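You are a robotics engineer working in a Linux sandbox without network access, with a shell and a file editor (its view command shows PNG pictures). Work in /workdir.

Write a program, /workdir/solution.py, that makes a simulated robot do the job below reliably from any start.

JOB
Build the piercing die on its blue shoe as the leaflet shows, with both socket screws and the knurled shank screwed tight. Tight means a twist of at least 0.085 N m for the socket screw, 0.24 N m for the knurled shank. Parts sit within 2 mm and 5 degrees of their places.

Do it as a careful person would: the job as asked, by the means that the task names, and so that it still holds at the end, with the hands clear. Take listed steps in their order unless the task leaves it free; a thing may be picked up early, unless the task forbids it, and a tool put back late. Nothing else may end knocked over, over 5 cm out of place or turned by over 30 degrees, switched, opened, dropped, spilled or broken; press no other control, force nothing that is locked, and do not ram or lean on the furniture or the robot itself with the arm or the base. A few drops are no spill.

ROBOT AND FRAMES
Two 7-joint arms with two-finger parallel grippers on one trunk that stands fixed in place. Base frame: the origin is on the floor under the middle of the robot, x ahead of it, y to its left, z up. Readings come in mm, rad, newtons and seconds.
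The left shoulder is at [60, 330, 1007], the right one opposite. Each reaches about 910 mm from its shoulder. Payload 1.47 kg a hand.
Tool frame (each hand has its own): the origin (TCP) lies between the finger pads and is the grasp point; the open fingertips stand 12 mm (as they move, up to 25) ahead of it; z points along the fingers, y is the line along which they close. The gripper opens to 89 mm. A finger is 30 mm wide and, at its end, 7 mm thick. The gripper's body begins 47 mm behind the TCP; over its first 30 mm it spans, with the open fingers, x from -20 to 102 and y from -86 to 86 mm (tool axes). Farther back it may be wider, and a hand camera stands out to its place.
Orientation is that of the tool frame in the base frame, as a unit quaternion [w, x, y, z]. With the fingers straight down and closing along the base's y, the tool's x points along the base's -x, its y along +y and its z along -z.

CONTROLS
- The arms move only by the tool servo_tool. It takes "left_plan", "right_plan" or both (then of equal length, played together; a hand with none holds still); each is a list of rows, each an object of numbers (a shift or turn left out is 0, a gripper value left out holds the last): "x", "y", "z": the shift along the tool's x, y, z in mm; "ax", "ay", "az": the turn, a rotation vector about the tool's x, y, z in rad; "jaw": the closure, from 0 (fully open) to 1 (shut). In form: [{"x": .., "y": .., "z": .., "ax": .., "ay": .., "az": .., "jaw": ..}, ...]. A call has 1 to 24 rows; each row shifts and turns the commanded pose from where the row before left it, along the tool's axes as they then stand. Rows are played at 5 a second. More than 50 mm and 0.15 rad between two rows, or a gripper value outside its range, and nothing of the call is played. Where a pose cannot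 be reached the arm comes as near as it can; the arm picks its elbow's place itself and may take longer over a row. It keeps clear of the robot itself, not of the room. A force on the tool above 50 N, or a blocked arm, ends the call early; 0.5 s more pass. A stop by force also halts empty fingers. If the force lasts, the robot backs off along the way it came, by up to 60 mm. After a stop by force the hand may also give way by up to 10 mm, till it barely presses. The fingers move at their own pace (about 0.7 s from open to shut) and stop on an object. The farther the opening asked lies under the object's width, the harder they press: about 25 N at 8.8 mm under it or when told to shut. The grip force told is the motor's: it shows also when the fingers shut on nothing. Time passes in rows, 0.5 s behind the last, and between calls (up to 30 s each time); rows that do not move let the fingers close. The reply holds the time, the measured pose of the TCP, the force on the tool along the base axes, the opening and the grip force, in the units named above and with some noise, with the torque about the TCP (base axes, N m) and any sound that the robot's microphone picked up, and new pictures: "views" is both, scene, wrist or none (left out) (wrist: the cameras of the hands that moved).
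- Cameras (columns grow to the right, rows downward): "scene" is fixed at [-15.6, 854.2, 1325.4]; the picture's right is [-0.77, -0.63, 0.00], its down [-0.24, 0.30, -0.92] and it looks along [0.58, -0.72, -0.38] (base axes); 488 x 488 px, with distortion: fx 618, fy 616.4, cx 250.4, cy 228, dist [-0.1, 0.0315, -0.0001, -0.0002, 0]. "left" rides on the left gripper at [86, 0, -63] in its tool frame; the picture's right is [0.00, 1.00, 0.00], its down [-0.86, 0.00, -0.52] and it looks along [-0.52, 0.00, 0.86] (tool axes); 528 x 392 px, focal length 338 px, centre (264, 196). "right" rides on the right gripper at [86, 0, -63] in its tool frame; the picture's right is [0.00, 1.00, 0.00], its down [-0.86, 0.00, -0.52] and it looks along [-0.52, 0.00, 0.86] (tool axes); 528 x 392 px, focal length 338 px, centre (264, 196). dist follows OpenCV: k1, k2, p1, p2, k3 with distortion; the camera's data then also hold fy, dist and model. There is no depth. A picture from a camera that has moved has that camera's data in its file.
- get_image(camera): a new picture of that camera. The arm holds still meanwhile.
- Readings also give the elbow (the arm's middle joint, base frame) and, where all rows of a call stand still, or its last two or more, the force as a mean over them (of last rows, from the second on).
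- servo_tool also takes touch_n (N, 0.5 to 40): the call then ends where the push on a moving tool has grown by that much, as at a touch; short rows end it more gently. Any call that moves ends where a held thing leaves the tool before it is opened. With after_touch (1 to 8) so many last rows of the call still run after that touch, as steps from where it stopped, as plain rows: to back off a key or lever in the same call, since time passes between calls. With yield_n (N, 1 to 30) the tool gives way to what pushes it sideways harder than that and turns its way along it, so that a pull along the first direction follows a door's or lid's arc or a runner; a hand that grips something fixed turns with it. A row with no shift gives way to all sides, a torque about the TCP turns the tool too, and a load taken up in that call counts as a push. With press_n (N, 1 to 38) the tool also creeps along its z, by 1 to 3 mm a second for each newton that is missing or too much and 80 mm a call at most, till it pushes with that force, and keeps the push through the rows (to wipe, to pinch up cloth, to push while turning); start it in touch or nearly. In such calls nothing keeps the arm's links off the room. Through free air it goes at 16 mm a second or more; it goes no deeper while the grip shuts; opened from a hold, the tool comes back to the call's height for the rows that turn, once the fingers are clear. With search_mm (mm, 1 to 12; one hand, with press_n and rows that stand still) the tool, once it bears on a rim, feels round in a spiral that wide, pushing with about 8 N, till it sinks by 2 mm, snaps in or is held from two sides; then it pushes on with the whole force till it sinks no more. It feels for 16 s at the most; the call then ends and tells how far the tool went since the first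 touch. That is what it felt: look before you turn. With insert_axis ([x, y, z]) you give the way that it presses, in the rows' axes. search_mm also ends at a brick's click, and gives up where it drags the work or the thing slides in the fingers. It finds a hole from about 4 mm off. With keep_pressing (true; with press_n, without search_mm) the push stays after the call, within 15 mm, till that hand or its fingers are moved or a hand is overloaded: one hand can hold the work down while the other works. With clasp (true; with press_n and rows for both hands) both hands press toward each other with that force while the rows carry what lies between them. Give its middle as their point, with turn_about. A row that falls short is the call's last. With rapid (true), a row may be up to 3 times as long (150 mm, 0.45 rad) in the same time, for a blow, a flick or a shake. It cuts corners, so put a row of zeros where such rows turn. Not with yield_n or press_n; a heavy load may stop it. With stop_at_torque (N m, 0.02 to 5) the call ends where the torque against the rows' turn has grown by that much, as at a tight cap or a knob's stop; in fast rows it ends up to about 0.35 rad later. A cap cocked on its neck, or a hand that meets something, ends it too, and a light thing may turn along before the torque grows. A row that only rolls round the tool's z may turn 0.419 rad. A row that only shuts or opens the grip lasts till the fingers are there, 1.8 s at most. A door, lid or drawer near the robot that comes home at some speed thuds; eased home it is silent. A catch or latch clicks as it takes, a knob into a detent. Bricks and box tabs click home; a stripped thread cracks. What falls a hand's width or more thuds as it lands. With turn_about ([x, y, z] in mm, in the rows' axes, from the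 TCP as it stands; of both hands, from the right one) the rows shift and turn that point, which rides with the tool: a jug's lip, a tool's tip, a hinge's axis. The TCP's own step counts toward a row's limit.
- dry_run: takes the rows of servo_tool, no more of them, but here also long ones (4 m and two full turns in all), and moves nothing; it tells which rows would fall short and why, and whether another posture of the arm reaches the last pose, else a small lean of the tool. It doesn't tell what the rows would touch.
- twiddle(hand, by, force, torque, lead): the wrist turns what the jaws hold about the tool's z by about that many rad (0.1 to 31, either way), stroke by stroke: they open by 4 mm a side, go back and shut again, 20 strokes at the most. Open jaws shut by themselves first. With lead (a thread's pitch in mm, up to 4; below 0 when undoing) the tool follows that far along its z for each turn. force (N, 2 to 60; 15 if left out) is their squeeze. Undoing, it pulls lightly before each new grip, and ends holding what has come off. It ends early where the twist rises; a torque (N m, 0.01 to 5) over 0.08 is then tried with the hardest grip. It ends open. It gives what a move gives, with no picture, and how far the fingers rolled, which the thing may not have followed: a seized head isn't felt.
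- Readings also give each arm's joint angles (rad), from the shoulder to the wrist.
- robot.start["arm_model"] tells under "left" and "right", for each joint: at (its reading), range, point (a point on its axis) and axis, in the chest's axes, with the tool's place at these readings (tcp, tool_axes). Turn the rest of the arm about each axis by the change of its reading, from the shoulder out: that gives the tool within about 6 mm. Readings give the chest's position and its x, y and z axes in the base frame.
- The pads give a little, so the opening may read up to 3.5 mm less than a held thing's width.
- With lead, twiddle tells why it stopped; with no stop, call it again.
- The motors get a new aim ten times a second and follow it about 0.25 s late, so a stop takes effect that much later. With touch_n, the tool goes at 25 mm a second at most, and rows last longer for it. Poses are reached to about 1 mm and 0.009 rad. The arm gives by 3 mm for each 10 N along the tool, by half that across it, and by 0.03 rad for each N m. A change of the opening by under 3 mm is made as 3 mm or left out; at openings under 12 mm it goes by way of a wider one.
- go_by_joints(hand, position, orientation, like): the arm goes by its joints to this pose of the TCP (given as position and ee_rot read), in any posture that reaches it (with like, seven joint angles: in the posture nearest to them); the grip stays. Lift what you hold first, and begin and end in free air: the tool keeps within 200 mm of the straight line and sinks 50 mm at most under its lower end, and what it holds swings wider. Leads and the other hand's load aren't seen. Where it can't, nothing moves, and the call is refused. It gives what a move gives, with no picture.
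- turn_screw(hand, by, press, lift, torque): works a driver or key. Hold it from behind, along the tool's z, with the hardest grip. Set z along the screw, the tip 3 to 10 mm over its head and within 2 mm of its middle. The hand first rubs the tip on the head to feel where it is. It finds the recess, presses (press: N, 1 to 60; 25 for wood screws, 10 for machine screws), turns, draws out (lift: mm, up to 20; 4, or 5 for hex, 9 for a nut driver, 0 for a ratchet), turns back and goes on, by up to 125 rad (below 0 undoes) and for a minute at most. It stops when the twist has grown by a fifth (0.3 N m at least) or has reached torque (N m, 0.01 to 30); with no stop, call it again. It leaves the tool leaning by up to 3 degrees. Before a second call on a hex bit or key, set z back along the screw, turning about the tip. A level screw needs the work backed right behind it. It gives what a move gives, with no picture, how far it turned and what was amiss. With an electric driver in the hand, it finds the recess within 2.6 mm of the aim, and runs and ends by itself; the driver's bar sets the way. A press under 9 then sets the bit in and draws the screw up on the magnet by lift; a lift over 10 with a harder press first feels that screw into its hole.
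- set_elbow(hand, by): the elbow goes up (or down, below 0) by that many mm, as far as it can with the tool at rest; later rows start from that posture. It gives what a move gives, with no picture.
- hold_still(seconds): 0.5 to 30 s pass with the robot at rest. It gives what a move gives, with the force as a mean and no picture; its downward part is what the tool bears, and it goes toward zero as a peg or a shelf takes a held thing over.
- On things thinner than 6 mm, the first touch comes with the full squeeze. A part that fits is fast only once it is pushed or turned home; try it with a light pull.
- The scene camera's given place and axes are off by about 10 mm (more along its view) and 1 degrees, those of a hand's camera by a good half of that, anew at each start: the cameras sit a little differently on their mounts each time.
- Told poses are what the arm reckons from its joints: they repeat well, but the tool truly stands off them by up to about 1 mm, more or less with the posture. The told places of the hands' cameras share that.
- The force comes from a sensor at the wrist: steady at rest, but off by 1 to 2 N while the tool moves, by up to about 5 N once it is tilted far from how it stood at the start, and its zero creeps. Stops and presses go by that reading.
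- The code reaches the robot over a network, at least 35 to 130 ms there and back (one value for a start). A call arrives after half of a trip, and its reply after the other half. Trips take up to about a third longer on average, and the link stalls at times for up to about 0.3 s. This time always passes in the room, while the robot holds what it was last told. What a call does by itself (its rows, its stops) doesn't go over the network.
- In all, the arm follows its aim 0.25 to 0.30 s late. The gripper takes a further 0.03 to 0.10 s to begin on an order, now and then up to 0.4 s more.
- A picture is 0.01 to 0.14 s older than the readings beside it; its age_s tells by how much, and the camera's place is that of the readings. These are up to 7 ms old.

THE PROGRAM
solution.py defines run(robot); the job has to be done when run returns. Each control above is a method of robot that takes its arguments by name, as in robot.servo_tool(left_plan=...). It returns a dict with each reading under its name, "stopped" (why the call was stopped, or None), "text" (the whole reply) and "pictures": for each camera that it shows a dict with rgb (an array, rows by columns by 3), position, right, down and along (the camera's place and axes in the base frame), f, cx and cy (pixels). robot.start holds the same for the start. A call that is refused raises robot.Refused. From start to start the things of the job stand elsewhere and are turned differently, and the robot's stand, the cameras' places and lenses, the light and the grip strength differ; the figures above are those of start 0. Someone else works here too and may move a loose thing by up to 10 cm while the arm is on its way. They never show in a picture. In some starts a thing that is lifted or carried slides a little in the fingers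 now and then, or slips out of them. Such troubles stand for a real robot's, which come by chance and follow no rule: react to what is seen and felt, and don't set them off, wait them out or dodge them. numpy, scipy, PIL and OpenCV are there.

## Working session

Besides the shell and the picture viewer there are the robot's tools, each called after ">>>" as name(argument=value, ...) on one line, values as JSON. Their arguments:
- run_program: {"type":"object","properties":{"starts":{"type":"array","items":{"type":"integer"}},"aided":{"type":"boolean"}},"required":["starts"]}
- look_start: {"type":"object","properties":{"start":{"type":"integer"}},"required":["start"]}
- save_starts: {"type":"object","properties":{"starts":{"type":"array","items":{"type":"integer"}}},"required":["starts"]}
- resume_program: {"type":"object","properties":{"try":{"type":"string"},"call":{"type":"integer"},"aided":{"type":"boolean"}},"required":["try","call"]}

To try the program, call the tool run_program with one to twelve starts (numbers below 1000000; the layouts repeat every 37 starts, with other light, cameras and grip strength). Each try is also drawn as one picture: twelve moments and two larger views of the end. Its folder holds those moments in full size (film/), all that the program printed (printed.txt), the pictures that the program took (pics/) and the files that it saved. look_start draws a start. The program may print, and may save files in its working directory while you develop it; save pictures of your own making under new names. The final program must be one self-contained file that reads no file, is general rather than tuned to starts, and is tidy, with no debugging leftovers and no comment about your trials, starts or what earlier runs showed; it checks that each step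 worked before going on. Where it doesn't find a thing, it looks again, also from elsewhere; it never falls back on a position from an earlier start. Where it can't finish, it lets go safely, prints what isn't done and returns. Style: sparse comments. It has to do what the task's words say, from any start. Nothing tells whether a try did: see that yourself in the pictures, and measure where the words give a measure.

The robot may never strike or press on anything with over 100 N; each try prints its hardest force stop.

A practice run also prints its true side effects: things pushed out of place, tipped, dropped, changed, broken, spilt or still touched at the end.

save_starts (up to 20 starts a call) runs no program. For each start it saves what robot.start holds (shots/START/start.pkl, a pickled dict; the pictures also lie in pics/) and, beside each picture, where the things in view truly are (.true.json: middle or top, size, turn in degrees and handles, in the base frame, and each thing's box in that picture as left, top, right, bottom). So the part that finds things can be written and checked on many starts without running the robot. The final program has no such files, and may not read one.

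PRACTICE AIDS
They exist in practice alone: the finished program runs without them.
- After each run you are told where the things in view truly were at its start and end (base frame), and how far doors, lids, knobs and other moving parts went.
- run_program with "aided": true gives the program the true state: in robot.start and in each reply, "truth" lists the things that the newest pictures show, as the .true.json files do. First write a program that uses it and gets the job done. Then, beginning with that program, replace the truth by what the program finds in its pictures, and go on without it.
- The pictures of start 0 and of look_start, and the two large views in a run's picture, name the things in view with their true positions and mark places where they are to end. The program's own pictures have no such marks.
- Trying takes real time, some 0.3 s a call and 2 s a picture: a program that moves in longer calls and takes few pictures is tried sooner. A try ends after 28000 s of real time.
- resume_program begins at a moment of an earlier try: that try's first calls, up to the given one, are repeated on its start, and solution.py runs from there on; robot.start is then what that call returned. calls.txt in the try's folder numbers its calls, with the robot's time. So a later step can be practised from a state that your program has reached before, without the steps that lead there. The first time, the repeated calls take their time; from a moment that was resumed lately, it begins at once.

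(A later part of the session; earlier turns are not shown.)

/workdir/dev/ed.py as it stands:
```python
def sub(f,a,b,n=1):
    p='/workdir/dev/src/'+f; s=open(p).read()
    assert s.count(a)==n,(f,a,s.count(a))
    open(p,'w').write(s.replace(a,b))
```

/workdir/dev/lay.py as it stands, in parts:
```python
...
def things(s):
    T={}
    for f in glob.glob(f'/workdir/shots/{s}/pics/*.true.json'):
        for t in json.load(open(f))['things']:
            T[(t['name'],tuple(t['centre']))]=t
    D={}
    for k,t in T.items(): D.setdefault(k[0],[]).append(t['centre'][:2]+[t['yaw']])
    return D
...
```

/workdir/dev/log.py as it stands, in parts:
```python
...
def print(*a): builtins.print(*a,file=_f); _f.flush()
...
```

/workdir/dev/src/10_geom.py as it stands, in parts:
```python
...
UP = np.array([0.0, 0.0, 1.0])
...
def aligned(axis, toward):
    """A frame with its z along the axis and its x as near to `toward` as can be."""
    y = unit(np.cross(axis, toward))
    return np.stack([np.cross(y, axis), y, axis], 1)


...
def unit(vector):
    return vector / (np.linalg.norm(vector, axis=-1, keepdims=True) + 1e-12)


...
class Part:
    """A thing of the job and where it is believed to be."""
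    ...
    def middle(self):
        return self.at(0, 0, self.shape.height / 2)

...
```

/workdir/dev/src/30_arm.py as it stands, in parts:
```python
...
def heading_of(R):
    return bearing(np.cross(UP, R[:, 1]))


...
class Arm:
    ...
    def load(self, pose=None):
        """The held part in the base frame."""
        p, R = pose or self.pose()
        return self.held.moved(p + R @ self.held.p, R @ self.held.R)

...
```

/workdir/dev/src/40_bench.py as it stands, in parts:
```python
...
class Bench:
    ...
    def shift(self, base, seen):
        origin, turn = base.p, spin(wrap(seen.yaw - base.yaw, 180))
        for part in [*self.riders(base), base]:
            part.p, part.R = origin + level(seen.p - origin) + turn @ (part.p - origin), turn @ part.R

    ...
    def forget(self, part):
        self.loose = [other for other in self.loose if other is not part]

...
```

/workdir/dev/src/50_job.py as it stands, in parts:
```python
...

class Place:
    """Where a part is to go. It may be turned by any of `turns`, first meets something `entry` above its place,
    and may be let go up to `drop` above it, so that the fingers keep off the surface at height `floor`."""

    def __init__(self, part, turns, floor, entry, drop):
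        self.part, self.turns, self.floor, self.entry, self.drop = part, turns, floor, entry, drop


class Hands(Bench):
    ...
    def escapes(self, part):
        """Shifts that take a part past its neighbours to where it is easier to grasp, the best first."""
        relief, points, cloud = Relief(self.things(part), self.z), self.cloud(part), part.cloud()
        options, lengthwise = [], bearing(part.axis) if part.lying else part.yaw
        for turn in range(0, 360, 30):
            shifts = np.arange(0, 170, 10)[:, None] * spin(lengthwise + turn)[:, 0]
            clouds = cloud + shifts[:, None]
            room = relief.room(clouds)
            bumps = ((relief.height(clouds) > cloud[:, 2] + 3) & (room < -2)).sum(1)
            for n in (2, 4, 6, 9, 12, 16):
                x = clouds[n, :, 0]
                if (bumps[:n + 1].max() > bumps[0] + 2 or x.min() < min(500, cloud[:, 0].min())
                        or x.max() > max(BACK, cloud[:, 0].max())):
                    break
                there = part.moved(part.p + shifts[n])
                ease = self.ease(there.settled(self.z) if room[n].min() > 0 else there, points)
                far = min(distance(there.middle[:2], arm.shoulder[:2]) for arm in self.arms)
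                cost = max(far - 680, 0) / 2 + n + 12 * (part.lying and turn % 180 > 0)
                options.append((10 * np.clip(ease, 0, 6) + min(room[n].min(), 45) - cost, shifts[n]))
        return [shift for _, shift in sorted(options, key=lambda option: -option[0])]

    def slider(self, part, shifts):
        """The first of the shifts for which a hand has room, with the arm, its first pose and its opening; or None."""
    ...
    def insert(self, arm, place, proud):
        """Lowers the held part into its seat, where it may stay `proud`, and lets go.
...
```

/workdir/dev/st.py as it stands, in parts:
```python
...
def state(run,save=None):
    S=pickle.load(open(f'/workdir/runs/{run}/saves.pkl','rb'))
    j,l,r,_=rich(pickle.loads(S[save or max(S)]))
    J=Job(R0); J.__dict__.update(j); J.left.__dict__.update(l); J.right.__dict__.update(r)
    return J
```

```bash
cd /workdir; awk '$1>=345' runs/027_start70/log.txt | cut -c1-260; ls -la runs/027_start7*; ls -la runs/026_start61 runs/023_start53
```

```text
 346   870 dab 2 False [ 1.46 -1.13 32.45] [0.4 0.  0.9] 
 348   874 dab 3 True [-0.88  1.39 28.35] [ 0.8  0.4 -0.1] 
 349   876 down [-0.48  1.19  9.55] [ 0.8 -0.1 -0.1] 
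 352   881 pressed [0.07 0.34 0.11] [0.2 0.1 0.6] 
 354   883 sits T[] #92
 354   883   socket punch [ 0.76  0.4  -0.1 ] 0.86 [ 0.14 -0.33 -1.1 ] 
 354   883 SAVE 354 14 T[] 
 354   883 plan punch right 12 4 0.0 11.0 9.7 
 355   887 seen punch [ 0.4  -0.32  0.  ] 0.0 score 0.77 #93
 358   892 shut 13.6 28.1 [0.3 0.5 0.1] [-0.   -0.19  0.23] 
 360   894   * servo_tool stopped in row 6 (right hand): the held thing left the tool; the commanded pose is now the measured one 
 360   894 TROUBLE the punch slipped out of the fingers 
 363   901 track rack [-0.03 -0.58  0.  ] 0.1 0.9 0.9 
 363   901   socket punch [-0.29  0.51  4.4 ] 0.39 [ 0.46  0.02 -0.47] 
 363   901   socket punch [ 0.31 -0.2  -0.16] 0.18 [ 0.6   0.2  -0.08] 
 363   901   socket punch [-0.06 -0.26  0.16] 0.57 [-0.09 -0.3  -0.31] 
 363   901   guess punch [ 668.47 -244.34  768.11] [0.24 0.97 0.02] 1.49 0.85 
 363   901   guess punch [ 667.61 -247.61  769.5 ] [-0.24 -0.97 -0.07] 1.12 0.48 
 363   901   guess punch [ 668.56 -247.36  765.74] [-0.33 -0.92  0.22] 0.86 0.41 
 363   901 spot punch #94
 363   901 spot punch #95
 363   901 spot punch #96
 363   901 found punch [ 668.47 -244.34  768.11] [0.24 0.97 0.02] 0.2 T[] 
 363   901 plan punch none 
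 363   901 plan punch none 
 363   901 slide punch right [-87.34  21.72   0.  ] 6.5 76 51 
 364   909 untwist right [-0.78  0.22  0.83  2.14 -0.21  0.39  0.  ] -> [-0.92  0.51  0.95  1.91  0.68  0.72 -2.  ] 
 368   922 slid [-84.15  22.01 -31.83] [-0.2  0.1  8.5] 0.3 
 372   930 track rack [-0.1  -0.04  0.  ] -0.1 1.0 1.0 
 372   930   socket punch [-0.43  0.55  4.3 ] 0.2 [ 0.67  0.26 -0.03] 
 372   930   socket punch [ 0.12  0.33 -0.29] 0.14 [0.69 0.28 0.01] 
 372   930   socket punch [0. 0. 0.] 0.0 None 
 372   930   guess punch [ 516.63 -279.61  745.62] [-0.91  0.41  0.06] 1.31 0.69 
 372   930   guess punch [ 517.28 -279.33  747.35] [-0.92  0.39 -0.02] 1.11 0.63 
 372   930   guess punch [ 518.99 -282.29  745.62] [ 0.91 -0.41  0.06] 1.0 0.38 
 372   930   guess punch [ 523.02 -280.76  757.87] [-0.3   0.38  0.88] 0.8 0.46 
 372   930 spot punch #97
 372   930 spot punch #98
 372   930 spot punch #99
 375   937   socket punch [0. 0. 0.] 0.0 None 
 375   937   socket punch [0. 0. 0.] 0.0 None 
 375   937   socket punch [0. 0. 0.] 0.0 None 
 375   937   guess punch [ 516.77 -279.39  745.62] [-0.91  0.42  0.06] 1.5 0.7 
 375   937   guess punch [ 516.59 -279.25  745.1 ] [-0.9   0.42  0.09] 1.37 0.71 
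 375   937   guess punch [ 520.13 -280.57  746.25] [ 0.88 -0.44 -0.17] 1.07 0.41 
 375   937   guess punch [ 515.21 -281.35  745.62] [ 0.99 -0.13  0.06] 0.88 0.37 
 375   937 spot punch #100
 375   937 spot punch #101
 375   937 spot punch #102
 375   937 found punch [ 516.77 -279.39  745.62] [-0.91  0.42  0.06] 155.1 T[] 
 375   937 plan punch right 62 155 1 9.8 7.8 
 377   946 seen punch [0.37 0.17 0.  ] 0.1 score 0.74 #103
 380   951 shut 14.0 28.2 [0.5 0.5 0.1] [0.29 0.01 0.41] 
 382   954   * servo_tool stopped in row 4 (right hand): the held thing left the tool; the commanded pose is now the measured one 
 382   954 TROUBLE the punch slipped out of the fingers 
 383   960   * servo_tool heard: thud 
 386   964   socket punch [0. 0. 0.] 0.0 None 
 386   964   socket punch [0. 0. 0.] 0.0 None 
 386   964   socket punch [0. 0. 0.] 0.0 None 
 386   964 spot punch #104
 386   964 spot punch #105
 386   964 spot punch #106
 394   980 untwist left [ 1.13 -0.07 -0.8   2.27 -0.38  0.53  0.62] -> [-0.17 -0.13 -0.01  2.22  0.06  0.79 -0.22] 
 401   992 untwist right [ 0.96  0.63 -0.68  1.63  0.24  0.43  0.31] -> [ 0.55  0.07 -0.04  2.12 -0.37  0.6   0.77] 
 404   997   socket punch [-0.34  0.06  4.24] 0.17 [ 0.66  0.26 -0.01] 
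 404   997   socket punch [-0.24 -0.33 -0.42] 0.17 [0.67 0.27 0.01] 
 404   997   socket punch [-0.89  0.13  0.65] 0.7 [ 0.   -0.23 -0.1 ] 
 404   997 spot punch #107
 404   997 spot punch #108
 404   997 spot punch #109
 404   997 spot punch #110
 404   997 spot punch #111
 404   997 spot punch #112
 404   997 spot punch #113
 404   997 spot punch #114
 404   997 spot punch #115
 404   997 spot punch #116
 404   997 spot punch #117
 404   997 spot punch #118
 404   997 TROUBLE the punch was not found 
 407  1018 track shoe [-0.74  1.07  0.  ] 0.1 0.34 0.34 
 407  1018   socket punch [-0.6   0.12  0.22] 0.15 [ 0.68  0.27 -0.02] 
 407  1018   socket punch [0. 0. 0.] 0.0 None 
 407  1018   socket punch [-0.9   0.74  0.43] 0.72 [ 0.16 -0.04  0.08] 
 407  1018 spot punch #119
 407  1018 spot punch #120
 407  1018 spot punch #121
 421  1050   socket punch [0.12 0.26 4.48] 0.19 [ 0.68  0.28 -0.01] 
 421  1050   socket punch [-0.5  -0.29 -0.09] 0.16 [ 0.64  0.25 -0.01] 
 421  1050   socket punch [-1.04  0.18  0.84] 0.7 [ 0.03 -0.2  -0.07] 
 421  1050 spot punch #122
 421  1050 spot punch #123
 421  1050 spot punch #124
 421  1050 spot punch #125
 421  1050 spot punch #126
 421  1050 spot punch #127
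 421  1050 spot punch #128
 421  1050 spot punch #129
 421  1050 spot punch #130
 421  1050 spot punch #131
 421  1050 spot punch #132
 421  1050 spot punch #133
 421  1050 TROUBLE the punch was not found 
 424  1072 track shoe [-0.41  0.66  0.  ] 0.1 0.36 0.36 
 424  1072   socket punch [-0.26  0.03  0.14] 0.15 [ 0.65  0.24 -0.03] 
 424  1072   socket punch [0. 0. 0.] 0.0 None 
 424  1072   socket punch [-0.6   0.62  0.75] 0.65 [ 0.2  -0.03  0.1 ] 
 424  1072 spot punch #134
 424  1072 spot punch #135
 424  1072 spot punch #136
 431  1089 untwist left [ 1.51  0.35 -0.93  1.92  0.03  0.65  0.63] -> [ 0.3  -0.05  0.03  2.28 -0.28  0.52  0.54] 
 440  1106   socket punch [-0.06  0.37  7.29] 0.17 [ 0.66  0.26 -0.02] 
 440  1106   socket punch [-0.53 -0.22 -0.14] 0.17 [ 0.63  0.23 -0.02] 
 440  1106   socket punch [-0.17  1.    4.06] 0.76 [-0.13 -0.37 -0.26] 
 440  1106 spot punch #137
 440  1106 spot punch #138
 440  1106 spot punch #139
 440  1106 spot punch #140
 440  1106 spot punch #141
 440  1106 spot punch #142
 440  1106 spot punch #143
 440  1106 spot punch #144
 440  1106 spot punch #145
 440  1106 spot punch #146
 440  1106 spot punch #147
 440  1106 spot punch #148
 440  1106 TROUBLE the punch was not found 
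 443  1127 end real 3522.24 cpu 159.02 
runs/027_start70:
total 1452
drwxr-xr-x   2 agent agent    4096 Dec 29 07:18 .
drwxr-xr-x 113 agent agent    4096 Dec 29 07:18 ..
-rw-r--r--   1 agent agent   10110 Jan  1  1970 calls.txt
-rw-r--r--   1 agent agent 1153499 Jan  1  1970 film.png
-rw-r--r--   1 agent agent   22587 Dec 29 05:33 log.txt
-rw-r--r--   1 agent agent     313 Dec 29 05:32 printed.txt
-rw-r--r--   1 agent agent  164910 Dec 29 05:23 saves.pkl
-rw-r--r--   1 agent agent  113562 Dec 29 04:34 solution.py

runs/027_start71:
total 1460
drwxr-xr-x   2 agent agent    4096 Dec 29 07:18 .
drwxr-xr-x 113 agent agent    4096 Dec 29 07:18 ..
-rw-r--r--   1 agent agent    9096 Jan  1  1970 calls.txt
-rw-r--r--   1 agent agent 1152890 Jan  1  1970 film.png
-rw-r--r--   1 agent agent   15774 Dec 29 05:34 log.txt
-rw-r--r--   1 agent agent       0 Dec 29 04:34 printed.txt
-rw-r--r--   1 agent agent  187043 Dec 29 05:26 saves.pkl
-rw-r--r--   1 agent agent  113562 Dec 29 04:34 solution.py

runs/027_start72:
total 1456
drwxr-xr-x   2 agent agent    4096 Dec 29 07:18 .
drwxr-xr-x 113 agent agent    4096 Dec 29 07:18 ..
-rw-r--r--   1 agent agent    9622 Jan  1  1970 calls.txt
-rw-r--r--   1 agent agent 1135351 Jan  1  1970 film.png
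-rw-r--r--   1 agent agent   19534 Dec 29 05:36 log.txt
-rw-r--r--   1 agent agent      60 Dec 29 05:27 printed.txt
-rw-r--r--   1 agent agent  189517 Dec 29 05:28 saves.pkl
-rw-r--r--   1 agent agent  113562 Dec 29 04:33 solution.py

runs/027_start73:
total 1484
drwxr-xr-x   2 agent agent    4096 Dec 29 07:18 .
drwxr-xr-x 113 agent agent    4096 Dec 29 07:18 ..
-rw-r--r--   1 agent agent   10511 Jan  1  1970 calls.txt
-rw-r--r--   1 agent agent 1169531 Jan  1  1970 film.png
-rw-r--r--   1 agent agent   17753 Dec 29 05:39 log.txt
-rw-r--r--   1 agent agent     110 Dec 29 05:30 printed.txt
-rw-r--r--   1 agent agent  187002 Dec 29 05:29 saves.pkl
-rw-r--r--   1 agent agent  113562 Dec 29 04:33 solution.py

runs/027_start74:
total 1448
drwxr-xr-x   2 agent agent    4096 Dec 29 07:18 .
drwxr-xr-x 113 agent agent    4096 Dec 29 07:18 ..
-rw-r--r--   1 agent agent    9669 Jan  1  1970 calls.txt
-rw-r--r--   1 agent agent 1137283 Jan  1  1970 film.png
-rw-r--r--   1 agent agent   17112 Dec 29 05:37 log.txt
-rw-r--r--   1 agent agent       0 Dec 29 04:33 printed.txt
-rw-r--r--   1 agent agent  187126 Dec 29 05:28 saves.pkl
-rw-r--r--   1 agent agent  113562 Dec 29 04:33 solution.py

runs/027_start75:
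total 1448
drwxr-xr-x   2 agent agent    4096 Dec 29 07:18 .
drwxr-xr-x 113 agent agent    4096 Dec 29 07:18 ..
-rw-r--r--   1 agent agent    9211 Jan  1  1970 calls.txt
-rw-r--r--   1 agent agent 1140371 Jan  1  1970 film.png
-rw-r--r--   1 agent agent   16126 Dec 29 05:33 log.txt
-rw-r--r--   1 agent agent       0 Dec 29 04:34 printed.txt
-rw-r--r--   1 agent agent  186957 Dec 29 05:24 saves.pkl
-rw-r--r--   1 agent agent  113562 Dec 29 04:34 solution.py

runs/027_start76:
total 1456
drwxr-xr-x   2 agent agent    4096 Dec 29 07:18 .
drwxr-xr-x 113 agent agent    4096 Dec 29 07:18 ..
-rw-r--r--   1 agent agent    8908 Jan  1  1970 calls.txt
-rw-r--r--   1 agent agent 1149244 Jan  1  1970 film.png
-rw-r--r--   1 agent agent   15388 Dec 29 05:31 log.txt
-rw-r--r--   1 agent agent       0 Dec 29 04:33 printed.txt
-rw-r--r--   1 agent agent  187053 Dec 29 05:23 saves.pkl
-rw-r--r--   1 agent agent  113562 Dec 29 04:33 solution.py
runs/023_start53:
total 1456
drwxr-xr-x   2 agent agent    4096 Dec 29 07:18 .
drwxr-xr-x 113 agent agent    4096 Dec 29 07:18 ..
-rw-r--r--   1 agent agent    9306 Jan  1  1970 calls.txt
-rw-r--r--   1 agent agent 1144788 Jan  1  1970 film.png
-rw-r--r--   1 agent agent   18317 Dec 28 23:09 log.txt
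-rw-r--r--   1 agent agent       0 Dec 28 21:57 printed.txt
-rw-r--r--   1 agent agent  186799 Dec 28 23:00 saves.pkl
-rw-r--r--   1 agent agent  110865 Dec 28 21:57 solution.py

runs/026_start61:
total 1444
drwxr-xr-x   2 agent agent    4096 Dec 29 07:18 .
drwxr-xr-x 113 agent agent    4096 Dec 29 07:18 ..
-rw-r--r--   1 agent agent    9275 Jan  1  1970 calls.txt
-rw-r--r--   1 agent agent 1137180 Jan  1  1970 film.png
-rw-r--r--   1 agent agent   15669 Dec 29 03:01 log.txt
-rw-r--r--   1 agent agent       0 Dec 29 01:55 printed.txt
-rw-r--r--   1 agent agent  186777 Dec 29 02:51 saves.pkl
-rw-r--r--   1 agent agent  112057 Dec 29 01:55 solution.py
```

View /workdir/runs/027_start70/film.png

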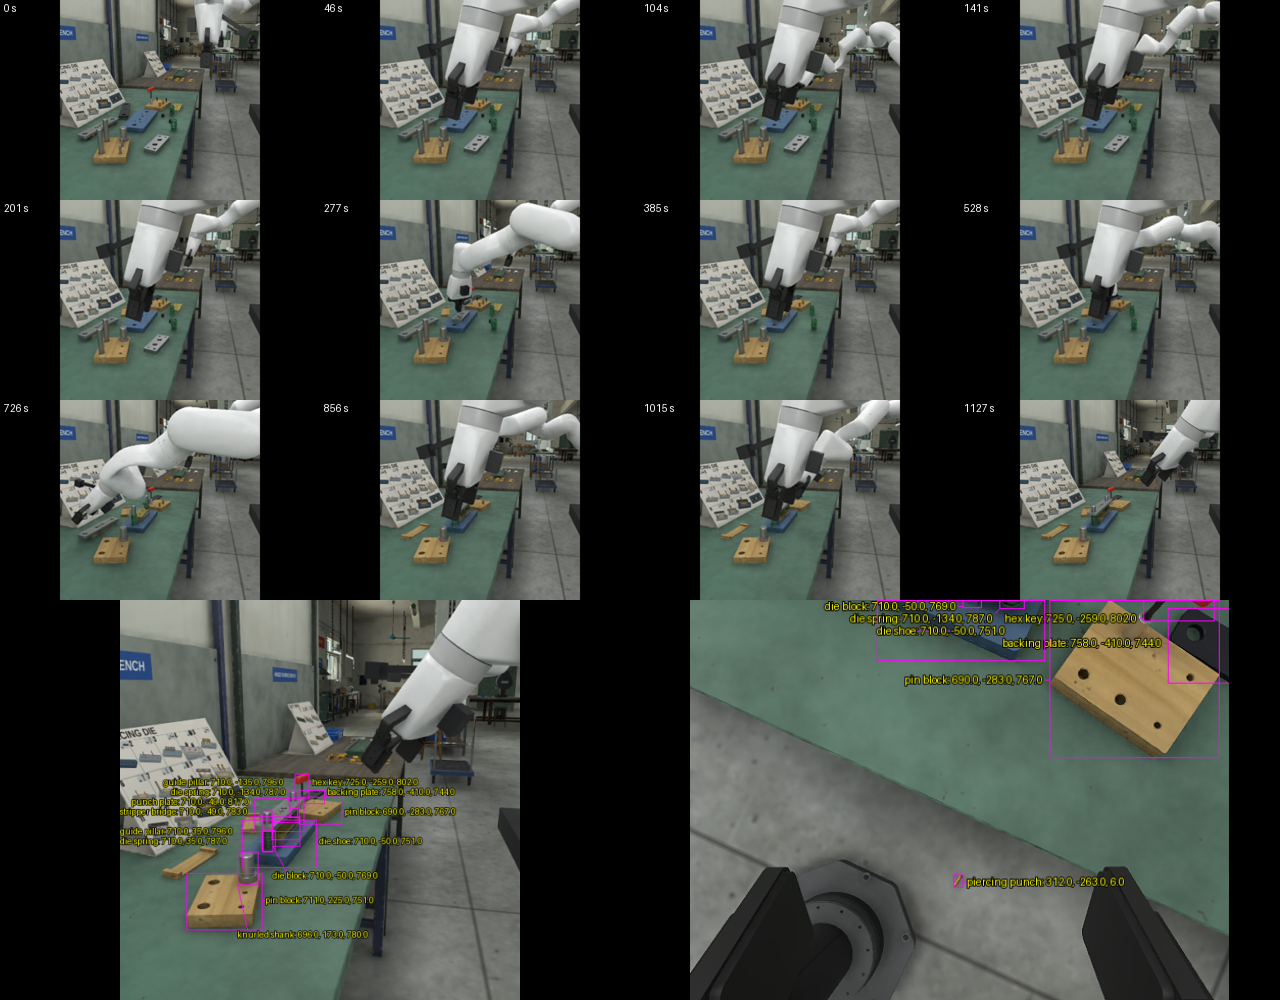

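```bash
cd /workdir/dev; python3 brief.py 027_start69 027_start71 027_start72 027_start73 027_start74 027_start75 027_start76
```

```text
== 027_start69
|tow backing plate 1 9.8 31 28 [ 773.08 -451.32 740.5 ] -118| |found backing plate [ 758.68 -441.59 744.5 ] [0. 0. 1.] -105.5| |found rest [ 856.98 -194.55 747. ] [0. 0. 1.] -164.6| |rest [ 0.29 -3. 0. ] 1| 
32 dowel left s0.70 z4.1 
44 dowel left s0.70 z7.2 
55 die block s0.86 
70 bush left s0.83 
84 bush right s0.60 
98 stripper right s0.83 
111 screw right s0.64 
126 screw right s0.85 
  strokes left 60.0 14 . . . 74T 94T . . . . . . . 85T 29T 31T 
  strokes right 90.0 10 . . . . . . . 174T 0T 0T 
  strokes left 60.0 14 37T 37T 
  strokes right 90.0 10 1T 1T 
220 pillar left s0.65 z3.2 
234 pillar left s0.72 
246 spring left H[-0.1 -2.1° 0.78] s0.78 z4.4 
258 spring right H[-2.3 -1.3° 0.77] s0.67 z4.5 |tow punch plate 1 10 25 0 [787.97 307.86 740.5 ] 108| s0.00 |found punch plate [779.97 308.19 745.5 ] [0. 0. 1.] -77.3| 
288 punch plate s0.71 |found rest [848.66 80.06 747. ] [0. 0. 1.] -168.5| |rest [-1.04 2.2 0. ] -1| 
303 punch right H[-0.7 2.8° 0.64] P3.8 p P3.6 p P3.6 p p s0.56 
347 punch right H[-0.7 2.3° 0.56] s0.61 
361 backing plate H[-2.4 -0.6° 0.69] s0.91 
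376 shank right H[-2.2 -0.9° 0.57] s0.43 z7.2 
  strokes right 75.0 7 . . . . . . . . . 99T 8T 7T |end real 3598.55 cpu 56.69|
== 027_start71
|tow backing plate 1 10 37 41 [ 754.85 -485.13 740.04] -122| |found backing plate [ 737.25 -474.27 744.04] [0. 0. 1.] -108.9| |found rest [ 849.75 -176.72 746.54] [0. 0. 1.] -166.7| |rest [0.11 0.3 0. ] 0| 
32 dowel left s0.81 
47 dowel left s0.69 
61 die block s0.87 
75 bush left s0.76 
90 bush right D[-0.2 1.8 -0.0 0.67] S[0.1 -1.8 8.6] s0.74 
107 stripper right s0.85 
118 screw right s0.54 z4.2 
133 screw right s0.67 
  strokes left 60.0 14 D[0.0 -1.8 -0.0 0.75] . . . . . . . . . . . . 43T 45T 48T 
  strokes right 90.0 10 . . . . . . . . 2T 3T 3T 
  strokes left 60.0 14 40T 44T 
  strokes right 90.0 10 5T 5T 
232 pillar left s0.75 
244 pillar left s0.79 
257 spring left H[-2.2 -0.9° 0.92] s0.71 z4.6 
271 spring right s0.67 z7.4 |tow punch plate 1 10 22 1 [787.54 290.68 740.04] 113| s0.00 |found punch plate [765.02 291.3 745.04] [0. 0. 1.] -77.4| 
297 punch plate D[-1.3 -2.4 -0.1 0.65] s0.78 |found rest [852.09 103.9 746.54] [0. 0. 1.] -172.2| |rest [-0.14 5.17 0. ] 0| 
312 punch right D[-0.1 1.6 0.4 0.65] s0.69 z3.6 
327 punch right s0.69 
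343 backing plate s0.93 
355 shank right s0.52 z7.8 
  strokes right 75.0 7 . . . . . . . . . 103T 10T 11T |end real 3617.05 cpu 56.5|
== 027_start72
|tow backing plate -1 10 4 15 [ 850.06 -240.5 752.62] -87| |found backing plate [ 851.87 -237.22 755.59] [-0.08 0. 1. ] -86.2| |tow backing plate 1 9.7 34 25 [ 763.18 -509.43 739.62] -125| < row 24 (right hand): the force on the tool passed its limit at 50 N (> |pulled False [ 4.92 9.85 -8.34] [-1.1 -1.6 3.1]| |found backing plate [ 853.72 -299.03 755.76] [ 0.03 -0.11 0.99] -80.8| |tow backing plate 1 8.0 31 -4 [ 747.07 -549.35 739.62] -123| |found backing plate [ 740.55 -544.45 743.62] [0. 0. 1.] -116.4| |found rest [ 845.4 -224.68 746.12] [0. 0. 1.] -172.2| |rest [ -3.05 -14.13 0. ] 5| 
51 dowel left s0.77 
63 dowel left s0.82 
74 die block s1.00 
87 bush left s0.86 
100 bush right s0.77 
116 stripper right s0.86 
130 screw right s0.85 z4.3 
142 screw right s0.75 
  strokes left 60.0 14 . . . 110T . . . . . . . . 24T 28T 
  strokes right 90.0 10 . . . . . . . 162T 4T 44T 
  strokes left 60.0 14 24T 26T 
  strokes right 90.0 10 47T 3T 
236 pillar left s0.67 
250 pillar left s0.66 
261 spring left s0.76 
272 spring right s0.00 s0.08 z7.7 |found spring [601.98 -54.59 764.62] [0. 0. 1.] 7.3| 
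280 spring right s0.78 |tow punch plate 1 10 34 0 [786.02 359.3 739.62] 115| s0.00 |found punch plate [773.68 358.08 744.62] [0. 0. 1.] -72.8| 
303 punch plate s0.84 |found rest [837.85 87.81 746.12] [0. 0. 1.] -6.6| |rest [10.52 11.91 0. ] 7| 
321 punch right s0.89 
339 punch right s0.89 
356 backing plate < row 5 (right hand): the held thing left the tool; the commanded pose > |TROUBLE the backing plate slipped out of the fingers| s0.00 |found backing plate [ 742.45 -544.46 743.62] [0. 0. 1.] -116.2| 
365 backing plate H[-4.7 -0.8° 0.69] s0.91 
377 shank right s0.52 z7.4 
  strokes right 75.0 7 . . . . . . . . . 99T 9T 8T |end real 3780.3 cpu 78.27|
== 027_start73
|tow backing plate 1 9.0 28 53 [ 779.34 -406.06 740.12] -116| |found backing plate [ 767.78 -398.93 744.12] [0. 0. 1.] -106.9| |found rest [ 832.03 -174.43 746.62] [0. 0. 1.] -176.4| |rest [ 0.81 -0.16 0. ] 0| 
32 dowel left s0.62 
47 dowel left s0.62 
61 die block s0.91 
76 bush left S[0.1 -0.9 9.0] s0.81 
91 bush right s0.70 
109 stripper right s0.97 
120 screw right s0.73 
133 screw right s0.88 
  strokes left 60.0 14 |TROUBLE the fingers met something beside the screw| 
  strokes left 60.0 14 . . . . . . . . . . . 114T 1T 1T 
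  strokes right 90.0 10 . . . . . . . . 3T 6T 8T 
  strokes left 60.0 14 7T 1T 
  strokes right 90.0 10 11T 9T 
230 pillar left s0.62 z3.1 
242 pillar left s0.74 
256 spring left s0.60 z7.5 
267 spring right H[-1.9 -3.0° 0.76] s0.76 z4.5 |tow punch plate 1 10 31 3 [788.1 390.52 740.12] 115| s0.00 |found punch plate [782.03 391.42 745.12] [0. 0. 1.] -68.8| 
295 punch plate s0.74 |found rest [844.24 137.05 746.62] [0. 0. 1.] -174.5| |rest [ 3.75 14.93 0. ] 4| 
312 punch right d d d d d d d P4.7 p p s0.81 z3.5 
354 punch right d d P4.4 p p s0.72 
388 backing plate s0.93 
400 shank right < row 3 (right hand): the held thing left the tool; the commanded pose > |TROUBLE the shank slipped out of the fingers| < row 1 (right hand): the held thing left the tool; the commanded pose > s0.66 |found shank [672.15 164.5 779.62] [0. 0. 1.] -103.3| 
412 shank left s0.39 
  strokes right 75.0 7 . . . . . . . . . 105T 13T 14T |end real 3950.8 cpu 58.83|
== 027_start74
|tow backing plate -1 10 4 18 [ 832.38 -190.44 752.71] -83| |found backing plate [ 833.26 -187.61 756.18] [-0.04 -0. 1. ] -82.8| |tow backing plate 1 8.9 34 52 [ 761.08 -482.17 739.71] -118| |found backing plate [ 753.44 -476.63 743.71] [0. 0. 1.] -110.5| |found rest [ 829.53 -177.39 746.21] [0. 0. 1.] -172.1| |rest [ 0.6 -16.75 0. ] 1| 
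40 dowel left s0.63 
52 dowel left H[2.6 -0.0° 0.58] s0.67 
66 die block s0.92 
81 bush left s0.82 
95 bush right S[-0.2 -0.6 9.6] s0.64 
111 stripper right s0.95 
126 screw right s0.79 
138 screw right s0.80 z7.1 
  strokes left 60.0 14 . . . . . . . . . . . 95T 40T 39T 
  strokes right 90.0 10 . . . . . . . 170T 3T 1T 
  strokes left 60.0 14 34T 38T 
  strokes right 90.0 10 0T 2T 
233 pillar left s0.65 
248 pillar left s0.65 
259 spring left s0.70 z4.5 
273 spring right s0.58 z4.4 |tow punch plate 1 10 28 0 [806.54 315.6 739.71] 115| s0.00 |found punch plate [791.82 311.99 757.88] [-0.01 0. 1. ] -75.1| 
302 punch plate H[0.1 -0.1° 0.49] s0.75 |found rest [791.89 311.17 746.21] [0. 0. 1.] -165.1| |rest [-85.69 240.68 0. ] 15| 
321 rest left |found rest [877.58 68.65 746.21] [0. 0. 1.] -179.5| |rest [-0.01 -1.84 0. ] 0| 
333 punch right d s0.86 
353 punch right H[-0.1 0.7° 0.46] s0.89 z3.7 
367 backing plate s0.92 
380 shank left s0.57 z8.2 
  strokes right 82.5 12 . . . . . . . . 131T 19T 19T |end real 3832.25 cpu 72.58|
== 027_start75
|tow backing plate 1 10 34 42 [ 774.98 -453.93 739.85] -119| |found backing plate [ 768.61 -450.83 743.85] [0. 0. 1.] -113.7| |found rest [ 878.47 -155.66 746.35] [0. 0. 1.] -4.0| |rest [-0.42 0.52 0. ] 0| 
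32 dowel left s0.68 
44 dowel left s0.65 
57 die block D[1.0 -1.5 0.3 0.72] s0.94 
70 bush left s0.77 
86 bush right S[-0.8 -2.5 10.7] s0.72 
101 stripper right s0.89 
114 screw right s0.78 z4.4 
128 screw right s0.76 z4.6 
  strokes left 60.0 14 . . . . . . . . . . . . 23T 27T 27T < row 9 (left hand): the held thing left the tool; the commanded pose i> 
  strokes right 90.0 10 D[-0.1 -1.9 0.7 0.71] . . . . . . . . 29T 33T 34T 
  strokes left 60.0 14 D[-0.0 2.0 -0.6 0.65] 25T 27T 
  strokes right 90.0 10 37T 37T 
227 pillar left D[0.6 1.6 -0.5 0.70] s0.66 
239 pillar left s0.69 z3.2 
252 spring left H[-2.5 -1.8° 0.81] s0.73 
264 spring right s0.57 |tow punch plate 1 10 28 0 [795.34 312.55 739.85] 115| s0.00 |found punch plate [781.88 306.76 744.85] [0. 0. 1.] -75.0| 
294 punch plate s0.70 |found rest [845.51 83.72 746.35] [0. 0. 1.] -2.4| |rest [4.09 4.18 0. ] 2| 
312 punch right H[0.6 0.0° 0.46] d d s0.61 
331 punch right d s0.81 z3.3 
348 backing plate s0.87 z2.1 
362 shank right s0.52 z5.8 
  strokes right 75.0 7 . . . . . . . . . 112T 18T 18T |end real 3541.94 cpu 57.29|
== 027_start76
|tow backing plate 1 10 28 38 [ 769.38 -441.53 739.41] -118| |found backing plate [ 751.44 -432.72 743.41] [0. 0. 1.] -103.3| |found rest [ 836.13 -221.4 745.91] [0. 0. 1.] -168.5| |rest [ 0.47 -1.99 0. ] 1| 
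32 dowel left s0.62 
47 dowel left s0.65 
58 die block s0.94 
72 bush left s0.86 
86 bush right s0.76 
100 stripper right s0.85 
116 screw right s0.88 
128 screw right s0.75 z7.0 
  strokes left 60.0 14 . . . . . . . . . . . 97T 37T 40T 
  strokes right 90.0 10 . . . . . . . 175T 1T 2T 
  strokes left 60.0 14 33T 36T 
  strokes right 90.0 10 1T 0T 
220 pillar left D[0.8 1.5 -0.1 0.77] s0.58 
235 pillar left s0.69 
249 spring left s0.74 z4.4 
260 spring right s0.56 |tow punch plate 1 10 37 -1 [781.13 394.03 739.41] 113| s0.00 |found punch plate [762.54 390.02 744.41] [0. 0. 1.] -80.4| 
285 punch plate s0.75 |found rest [877.39 75.21 745.91] [0. 0. 1.] -174.7| |rest [ 2.72 16.51 0. ] 7| 
301 punch right s0.83 
316 punch right P4.6 p s0.83 
338 backing plate s0.94 
350 shank right s0.55 z7.1 
  strokes right 75.0 7 . . . . . . . . . 119T 2T 3T |end real 3480.14 cpu 55.61|
```

```bash
cd /workdir; sed -n '358,384p' runs/027_start70/calls.txt; awk '$1>=140 && $1<=160' runs/027_start73/log.txt | cut -c1-220; awk '$1>=400 && $1<=414' runs/027_start73/log.txt | cut -c1-220; cat dev/st.py; grep -h "slipped out" runs/*/log.txt | awk '{print $5,$6}' | sort | uniq -c
```

```text
358 891.5 s servo_tool
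359 892.7 s servo_tool
360 894.4 s servo_tool
361 897.1 s servo_tool
362 898.7 s servo_tool
363 901.0 s servo_tool
364 909.4 s servo_tool
365 912.5 s go_by_joints
366 915.5 s servo_tool
367 918.0 s servo_tool
368 921.6 s servo_tool
369 923.0 s servo_tool
370 927.6 s servo_tool
371 929.1 s servo_tool
372 930.5 s servo_tool
373 934.5 s servo_tool
374 935.9 s servo_tool
375 937.4 s servo_tool
376 944.9 s servo_tool
377 946.3 s servo_tool
378 948.3 s servo_tool
379 949.9 s servo_tool
380 951.3 s servo_tool
381 952.5 s servo_tool
382 953.9 s servo_tool
383 960.2 s servo_tool
384 961.2 s servo_tool
 140   336 above [ 0.06 -0.   34.76] entry 32.0 early 4.4 merit 11.5 
 141   338 dab 0 True [-0.24 -0.1  27.46] [ 0.2 -0.1  0. ] 
 142   340 down [-0.24 -0.    4.46] [ 0.1 -0.1  0. ] 
 145   344 sits T[] #38
 145   344   socket screw [-1.1  -0.34  0.35] 0.88 [-0.58 -0.8  -0.67] 
 145   344 strokes left 60.0 14 
 147   350 die [0.01 0.14 0.49] -0.0 score 0.77 #39
 149   355 TROUBLE the fingers met something beside the screw 
 149   355 strokes left 60.0 14 
 150   358 die [-0.28  0.07  0.24] -0.02 score 0.77 #40
 153   366 stroke 9.5 [ 3.8 -2.1  0.2] 120 0.0 0.12 False T[] 
 155   372 stroke 9.5 [ 2.8 -1.4  2.6] 120 0.3 0.12 False T[] 
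 157   378 stroke 9.5 [2.2 0.6 2.8] 120 0.7 0.12 False T[] 
 159   384 stroke 9.5 [1.8 0.1 4.5] 120 1.0 0.12 False T[] 
 400   940 sits T[] #82
 400   940   socket backing plate [0.24 0.11 0.05] 0.93 [-0.42 -0.63 -0.4 ] 
 400   940 SAVE 400 16 T[] 
 400   940 plan shank right 25 32 0.0 10.9 10.9 
 401   943 seen shank [0.37 0.42 0.  ] 0.0 score 0.6 #83
 404   948 shut 24.8 28.5 [ 0.3 -0.4 -0.4] [ 0.15 -0.22  0.35] 
 405   950   * servo_tool stopped in row 3 (right hand): the held thing left the tool; the commanded pose is now the measured one 
 405   950 TROUBLE the shank slipped out of the fingers 
 406   951   * servo_tool stopped in row 1 (right hand): the held thing left the tool; the commanded pose is now the measured one 
 407   953 untwist right [ 0.64  0.77  0.04  1.14 -0.11  0.82  0.2 ] -> [-0.17 -0.13 -0.01  2.22  0.06  0.79 -0.22] 
 412   964 track rack [-0.19  0.12  0.  ] -0.0 0.95 0.95 
 412   964   socket shank [-0.86 -0.63 -1.44] 0.66 [0.77 0.55 0.71] 
 412   964 found shank [672.15 164.5  779.62] [0. 0. 1.] -103.3 T[] 
 412   964 plan shank left 25 -13 0.0 11.0 11.0 
 413   967 seen shank [-0.42 -0.55  0.  ] 0.0 score 0.54 #84
from core import *
import pickle
class R0:
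    start=pickle.load(open('/workdir/shots/0/start.pkl','rb'))
def rich(x):
    if isinstance(x, tuple) and x and isinstance(x[0], str) and x[0] == "Part": return Part(*x[1:])
    if isinstance(x, tuple) and x and isinstance(x[0], str) and x[0] == "Chain":
        c = Chain.__new__(Chain); c.__dict__.update(x[1]); return c
    if isinstance(x, list): return [rich(v) for v in x]
    if isinstance(x, dict): return {k: rich(v) for k, v in x.items()}
    return x
def state(run,save=None):
    S=pickle.load(open(f'/workdir/runs/{run}/saves.pkl','rb'))
    j,l,r,_=rich(pickle.loads(S[save or max(S)]))
    J=Job(R0); J.__dict__.update(j); J.left.__dict__.update(l); J.right.__dict__.update(r)
    return J
      5 backing plate
      5 bush slipped
      9 die block
      9 dowel slipped
      7 pillar slipped
      7 punch plate
      4 punch slipped
      1 rest slipped
      1 screw slipped
      5 shank slipped
      6 spring slipped
      8 stripper slipped
      1 the spring
```

```bash
cd /workdir; for f in runs/*/log.txt; do if ! grep -q "DROP row" $f; then grep -h -B3 -A40 "slipped out" $f | grep -E "slipped out|left the tool|found|thud" | sed "s|^|$(basename $(dirname $f)) |" | cut -c1-150; fi; done | grep -v "found rest" | head -120
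```

```text
010_start11   25    85 TROUBLE the dowel slipped out of the fingers 
010_start11   28    92 found dowel [640.35 189.46 744.29] [-0.48 -0.88  0.01] -37.7 T[[641,188,744,-35,90],[684,190,768,-68,0]] 
010_start12   25    86 TROUBLE the dowel slipped out of the fingers 
010_start12   28    94 found dowel [669.56 221.01 784.4 ] [0.   0.01 1.  ] 9.6 T[[670,221,784,-59,0],[678,172,768,-69,0]] 
010_start12   48   128 TROUBLE the dowel slipped out of the fingers 
010_start12   51   134 found dowel [671.13 190.98 765.56] [-0.36  0.93  0.03] 36.1 T[[698,-4,769,-54,0],[671,191,766,-159,90]] 
010_start12   62   157 TROUBLE the die block slipped out of the fingers 
010_start12   66   168 found die block [582.07 204.32 747.07] [0. 0. 1.] -79.7 T[[582,204,747,-80,0]] 
010_start12   87   212 TROUBLE the bush slipped out of the fingers 
010_start12   90   219 found bush [555.25  10.38 747.07] [0. 0. 1.] -5.0 T[[555,10,747,-70,0],[592,-39,747,-78,0]] 
010_start12  110   253 TROUBLE the bush slipped out of the fingers 
010_start12  113   261 found bush [593.51 -36.55 747.07] [0. 0. 1.] 7.4 T[[560,60,747,-81,0],[594,-37,747,-92,0]] 
010_start12  138   333 TROUBLE the stripper slipped out of the fingers 
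010_start12  141   341 found stripper [ 588.02 -285.69  745.57] [0. 0. 1.] -96.1 T[[588,-287,746,-96,0]] 
010_start2   25    87 TROUBLE the dowel slipped out of the fingers 
010_start2   28    93 found dowel [704.59 257.85 766.43] [-0.65 -0.75  0.11] -96.7 T[[704,258,766,-41,90],[689,198,768,-92,0]] 
010_start2   42   130   * servo_tool the left tool went since the first touch: [-1.0, 4.3, -10.0] | stopped in row 2 (left hand): the held thing left 
010_start2   42   130 TROUBLE the dowel slipped out of the fingers 
010_start2   46   140 found dowel [724.43 -18.02 765.35] [-0.91  0.41  0.01] 76.9 T[[726,-17,766,66,90],[689,198,768,-92,0]] 
010_start2   69   183 TROUBLE the dowel slipped out of the fingers 
010_start2   72   189 found dowel [632.81 192.57 748.68] [-0.96 -0.22  0.16] -154.8 T[[698,-4,769,40,0],[633,193,751,-42,111]] 
010_start2  102   257 TROUBLE the die block slipped out of the fingers 
010_start2  106   266 found die block [590.22 184.08 746.9 ] [0. 0. 1.] -83.1 T[[590,184,747,-83,0]] 
010_start2  134   322 TROUBLE the bush slipped out of the fingers 
010_start2  137   328 found bush [618.57 -31.05 746.9 ] [0. 0. 1.] -30.8 T[[619,-30,747,-61,0],[657,-192,747,-101,0]] 
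010_start2  159   395 TROUBLE the stripper slipped out of the fingers 
010_start2  162   403 found stripper [ 597.68 -306.72  745.4 ] [0. 0. 1.] -94.9 T[[599,-307,746,-95,0]] 
010_start3   25    88 TROUBLE the dowel slipped out of the fingers 
010_start3   28    95 found dowel [607.57 241.41 743.3 ] [-0.98 -0.2   0.02] -119.6 T[[608,242,744,-79,90],[667,199,768,-78,0]] 
010_start5   69   214   * servo_tool stopped in row 5 (right hand): the held thing left the tool; the commanded pose is now the measured one 
010_start5   69   214 TROUBLE the die block slipped out of the fingers 
010_start5   73   225 found die block [547.77 142.79 746.46] [0. 0. 1.] -91.5 T[[548,143,747,-91,0]] 
010_start7   25    87 TROUBLE the dowel slipped out of the fingers 
010_start7   28    94 found dowel [675.1  213.94 761.38] [ 0.28 -0.96  0.09] -27.6 T[[670,230,768,-110,0],[676,186,768,-83,0]] 
010_start7   35   107 TROUBLE the pillar slipped out of the fingers 
010_start7   54   140   * servo_tool heard: thud 
010_start7   54   140 TROUBLE the spring slipped out of the fingers 
010_start7  116   276 TROUBLE the die block slipped out of the fingers 
010_start7  120   286 found die block [578.06 173.48 747.1 ] [0. 0. 1.] -63.3 T[[579,173,747,-63,0]] 
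010_start7  131   308 TROUBLE the bush slipped out of the fingers 
010_start7  135   318 found bush [574.08  17.95 747.1 ] [0. 0. 1.] -16.0 T[[575,18,747,-98,0],[569,-14,747,-67,0]] 
010_start7  156   355 TROUBLE the bush slipped out of the fingers 
010_start7  159   362 found bush [553.83 -25.62 747.1 ] [0. 0. 1.] -12.5 T[[709,-31,769,-143,0],[554,-25,747,-54,0]] 
010_start7  179   395 TROUBLE the stripper slipped out of the fingers 
010_start7  182   403 found stripper [ 569.93 -296.16  745.6 ] [0. 0. 1.] -109.7 T[[570,-296,746,-110,0]] 
010_start7  201   439 TROUBLE the screw slipped out of the fingers 
010_start7  204   444 found screw [ 719.73 -302.11  765.43] [0.07 0.98 0.16] 54.1 T[[720,-302,765,-6,85],[774,-301,765,-73,0]] 
010_start7  211   457 TROUBLE the punch slipped out of the fingers 
010_start7  214   464 found punch [ 704.12 -288.89  780.28] [-0.01  0.01  1.  ] 4.9 T[[690,-233,765,-73,0],[705,-288,781,-89,0]] 
010_start7  237   499 TROUBLE the punch slipped out of the fingers 
010_start7  240   505 found punch [ 691.88 -240.26  780.83] [-0.01  0.    1.  ] 9.8 T[[692,-240,781,-90,0],[703,-275,765,-93,0]] 
010_start8   25    88 TROUBLE the dowel slipped out of the fingers 
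010_start8   28    94 found dowel [636.57 185.73 783.83] [0. 0. 1.] -1.5 T[[636,188,785,-57,0],[662,156,768,-71,0]] 
012_start5  271   684   * servo_tool stopped in row 7 (left hand): the held thing left the tool; the commanded pose is now the measured one 
012_start5  271   684 TROUBLE the punch plate slipped out of the fingers 
012_start5  274   692 found punch plate [767.85 252.89 762.66] [ 0.27 -0.01  0.96] -72.6 T[[768,253,763,-73,17]] 
016_start6   47   167   * servo_tool stopped in row 4 (right hand): the held thing left the tool; the commanded pose is now the measured one 
016_start6   47   167 TROUBLE the rest slipped out of the fingers 
021_start3  186   427   * servo_tool stopped in row 5 (left hand): the held thing left the tool; the commanded pose is now the measured one 
021_start3  186   427 TROUBLE the punch plate slipped out of the fingers 
021_start3  189   434 found punch plate [776.34 304.76 744.63] [0. 0. 1.] -82.8 T[[776,305,745,-83,0]] 
026_start66  115   303   * servo_tool stopped in row 3 (right hand): the held thing left the tool; the commanded pose is now the measured one 
026_start66  115   303 TROUBLE the stripper slipped out of the fingers 
026_start66  116   304   * servo_tool stopped in row 1 (right hand): the held thing left the tool; the commanded pose is now the measured one 
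026_start66  121   314 found stripper [ 607.1  -237.93  745.54] [0. 0. 1.] -94.5 T[] 
027_start70  314   795   * servo_tool stopped in row 3 (left hand): the held thing left the tool; the commanded pose is now the measured one 
027_start70  314   795 TROUBLE the punch plate slipped out of the fingers 
027_start70  317   802 found punch plate [808.23 269.09 744.47] [0. 0. 1.] -71.6 T[] 
027_start70  360   894   * servo_tool stopped in row 6 (right hand): the held thing left the tool; the commanded pose is now the measured one 
027_start70  360   894 TROUBLE the punch slipped out of the fingers 
027_start70  363   901 found punch [ 668.47 -244.34  768.11] [0.24 0.97 0.02] 0.2 T[] 
027_start70  375   937 found punch [ 516.77 -279.39  745.62] [-0.91  0.42  0.06] 155.1 T[] 
027_start70  382   954   * servo_tool stopped in row 4 (right hand): the held thing left the tool; the commanded pose is now the measured one 
027_start70  382   954 TROUBLE the punch slipped out of the fingers 
027_start70  383   960   * servo_tool heard: thud 
027_start70  404   997 TROUBLE the punch was not found 
027_start72  362   907   * servo_tool stopped in row 5 (right hand): the held thing left the tool; the commanded pose is now the measured one 
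027_start72  362   907 TROUBLE the backing plate slipped out of the fingers 
027_start72  365   914 found backing plate [ 742.45 -544.46  743.62] [0. 0. 1.] -116.2 T[] 
027_start73  405   950   * servo_tool stopped in row 3 (right hand): the held thing left the tool; the commanded pose is now the measured one 
027_start73  405   950 TROUBLE the shank slipped out of the fingers 
027_start73  406   951   * servo_tool stopped in row 1 (right hand): the held thing left the tool; the commanded pose is now the measured one 
027_start73  412   964 found shank [672.15 164.5  779.62] [0. 0. 1.] -103.3 T[] 
```

```bash
cd /workdir/dev; cat > t28.py <<'E'
from st import *
import time
J=state('027_start70',354)
p=[x for x in J.loose if x.kind=='punch'][0]
J.forget(p)
axis=unit(np.array([0.24,0.97,0.06]))
part=Part('punch',np.array([668.47,-244.34,768.11])-axis*19,aligned(axis,-UP))
J.loose.insert(0,part)
for t in J.things(): print(t.kind,t.p.round(),round(t.yaw))
t=time.time()
sh=J.escapes(part); print(time.time()-t)
for s in sh[:14]:
    w=J.slider(part,[s])
    print(s.round(), None if w is None else (w[1].side,round(heading_of(w[3])),w[4]))
E
python3 t28.py
```

```text
shoe [710. -51. 739.] -90
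dowel [698.  -4. 745.] -90
dowel [722. -97. 745.] -90
die block [710. -51. 761.] -90
bush [710. -32. 761.] -90
bush [710. -70. 761.] -90
stripper [710. -51. 776.] -90
screw [722.  -5. 756.] -90
screw [698. -96. 756.] -90
pillar [710.  34. 745.] -90
pillar [ 710. -136.  745.] -90
spring [710.  34. 761.] -90
spring [ 710. -136.  761.] -90
punch plate [710. -51. 811.] -90
punch [710. -32. 783.] -90
rack [ 689. -283.  739.] -101
rack [711. 224. 739.] -73
punch [ 664. -263.  767.] 76
rest [856.  98. 739.] -6
rest [ 836. -157.  739.] -160
backing plate [ 757. -411.  739.] -97
tube [ 724. -259.  761.] -101
key [ 724. -259.  745.] -101
shank [696. 172. 747.] -73
3.2076902389526367
[-65.  62.   0.] ('right', 75, 6.5)
[-87.  22.   0.] ('right', 75, 6.5)
[-86. -25.   0.] ('right', 75, 6.5)
[-86.  83.   0.] ('right', 75, 6.5)
[-116.   29.    0.] ('right', 75, 6.5)
[-115.  -33.    0.] ('right', 75, 6.5)
[ -38. -155.    0.] ('right', 75, 6.5)
[-115.  111.    0.] ('right', 75, 6.5)
[-155.   38.    0.] ('right', 75, 6.5)
[-154.  -44.    0.] ('right', 75, 6.5)
[-111. -115.    0.] ('right', 75, 6.5)
[-83. -86.   0.] ('right', 75, 6.5)
[-58.  14.   0.] ('right', 75, 6.5)
[-58. -17.   0.] ('right', 75, 6.5)
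```

```bash
cd /workdir/dev; cat ed.py; python3 - <<'E'
from ed import sub
sub('50_job.py','''                cost = max(far - 680, 0) / 2 + n + 12 * (part.lying and turn % 180 > 0)
''','''                cost = max(far - 680, 0) / 2 + n + brink(there, shifts[n]) + 12 * (part.lying and turn % 180 > 0)
''')
sub('50_job.py','''class Place:
''','''def brink(part, shift):
    """The cost of leaving a round part, after a shift, where it could roll off the front of the bench."""
    return 0 if part.shape.slabs else max(640 - part.middle[0] - min(shift[0], 0) / 2, 0) / 2


class Place:
''')
E
sed -i 's/^sh=J.escapes(part).*/sh=J.escapes(part)/' t28.py; python3 t28.py | tail -14; python3 - <<'E'
import pickle,numpy as np
s=pickle.load(open('/workdir/shots/0/start.pkl','rb'))
print(s.keys())
E
ls /workdir/shots | head -50; cat /workdir/shots/0/pics/*scene*.true.json | head -c 1500
```

```text
def sub(f,a,b,n=1):
    p='/workdir/dev/src/'+f; s=open(p).read()
    assert s.count(a)==n,(f,a,s.count(a))
    open(p,'w').write(s.replace(a,b))
[ -38. -155.    0.] ('right', 75, 6.5)
[-65.  62.   0.] ('right', 75, 6.5)
[14. 58.  0.] ('right', 75, 6.5)
[10. 39.  0.] ('right', 75, 6.5)
[-58.  14.   0.] ('right', 75, 6.5)
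[-43.  42.   0.] ('right', 75, 6.5)
[42. 43.  0.] ('right', 75, 6.5)
[ -29. -116.    0.] ('right', 75, 6.5)
[-19.   5.   0.] None
[-86. -25.   0.] ('right', 75, 6.5)
[-11.  38.   0.] ('right', 75, 6.5)
[-14.  14.   0.] None
[-87.  22.   0.] ('right', 75, 6.5)
[-19.  -6.   0.] None
dict_keys(['stopped', 'text', 't', 'left_position', 'left_ee_rot', 'left_ft_force', 'left_torque', 'left_width', 'left_grasp_force', 'left_joint angles', 'left_elbow', 'right_position', 'right_ee_rot', 'right_ft_force', 'right_torque', 'right_width', 'right_grasp_force', 'right_joint angles', 'right_elbow', 'chest position', 'chest axes', 'pictures', 'arm_model'])
0
1
10
11
12
13
14
15
16
17
18
19
2
20
21
22
23
24
25
26
27
28
29
3
30
31
32
33
34
35
36
4
5
6
7
8
9
{"time_s": 0.0, "things": [{"name": "die block", "centre": [599.0, 185.0, 747.0], "size": [116.0, 48.0, 15.0], "yaw": -87.0, "tilt": 0, "foot_top_z": [740.0, 755.0], "box": [176, 312, 240, 358]}, {"name": "stripper bridge", "centre": [587.0, -290.0, 746.0], "size": [116.0, 48.0, 12.0], "yaw": -79.0, "tilt": 0, "foot_top_z": [740.0, 752.0], "box": [335, 231, 371, 259]}, {"name": "punch plate", "centre": [878.0, 71.0, 758.0], "size": [210.0, 46.0, 10.0], "yaw": -90.0, "tilt": 0, "foot_top_z": [753.0, 763.0], "box": [100, 240, 187, 285]}, {"name": "backing plate", "centre": [829.0, -161.0, 757.0], "size": [210.0, 46.0, 8.0], "yaw": -83.0, "tilt": 0, "foot_top_z": [753.0, 761.0], "box": [201, 215, 264, 252]}, {"name": "guide pillar", "centre": [751.0, 244.0, 796.0], "size": [18.0, 18.0, 100.0], "yaw": -82.0, "tilt": 0, "foot_top_z": [746.0, 846.0], "box": [113, 268, 128, 315]}, {"name": "die spring", "centre": [524.0, -46.0, 765.0], "size": [26.0, 26.0, 50.0], "yaw": -101.0, "tilt": 0, "foot_top_z": [740.0, 790.0], "box": [312, 272, 327, 300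]}, {"name": "steel dowel", "centre": [691.0, 241.0, 768.0], "size": [8.0, 8.0, 45.0], "yaw": -82.0, "tilt": 0, "foot_top_z": [746.0, 791.0], "box": [143, 307, 150, 324]}, {"name": "die bush", "centre": [693.0, 96.0, 747.0], "size": [16.0, 16.0, 15.0], "yaw": -115.0, "tilt": 0, "foot_top_z": [740.0, 755.0], "box": [199, 292, 208, 302]}, {"name": "piercing punch", "centre": [689.0, -233.0, 765.0], "size": [14.0, 14.0, 38.0], "yaw": -91.0, "tilt
```

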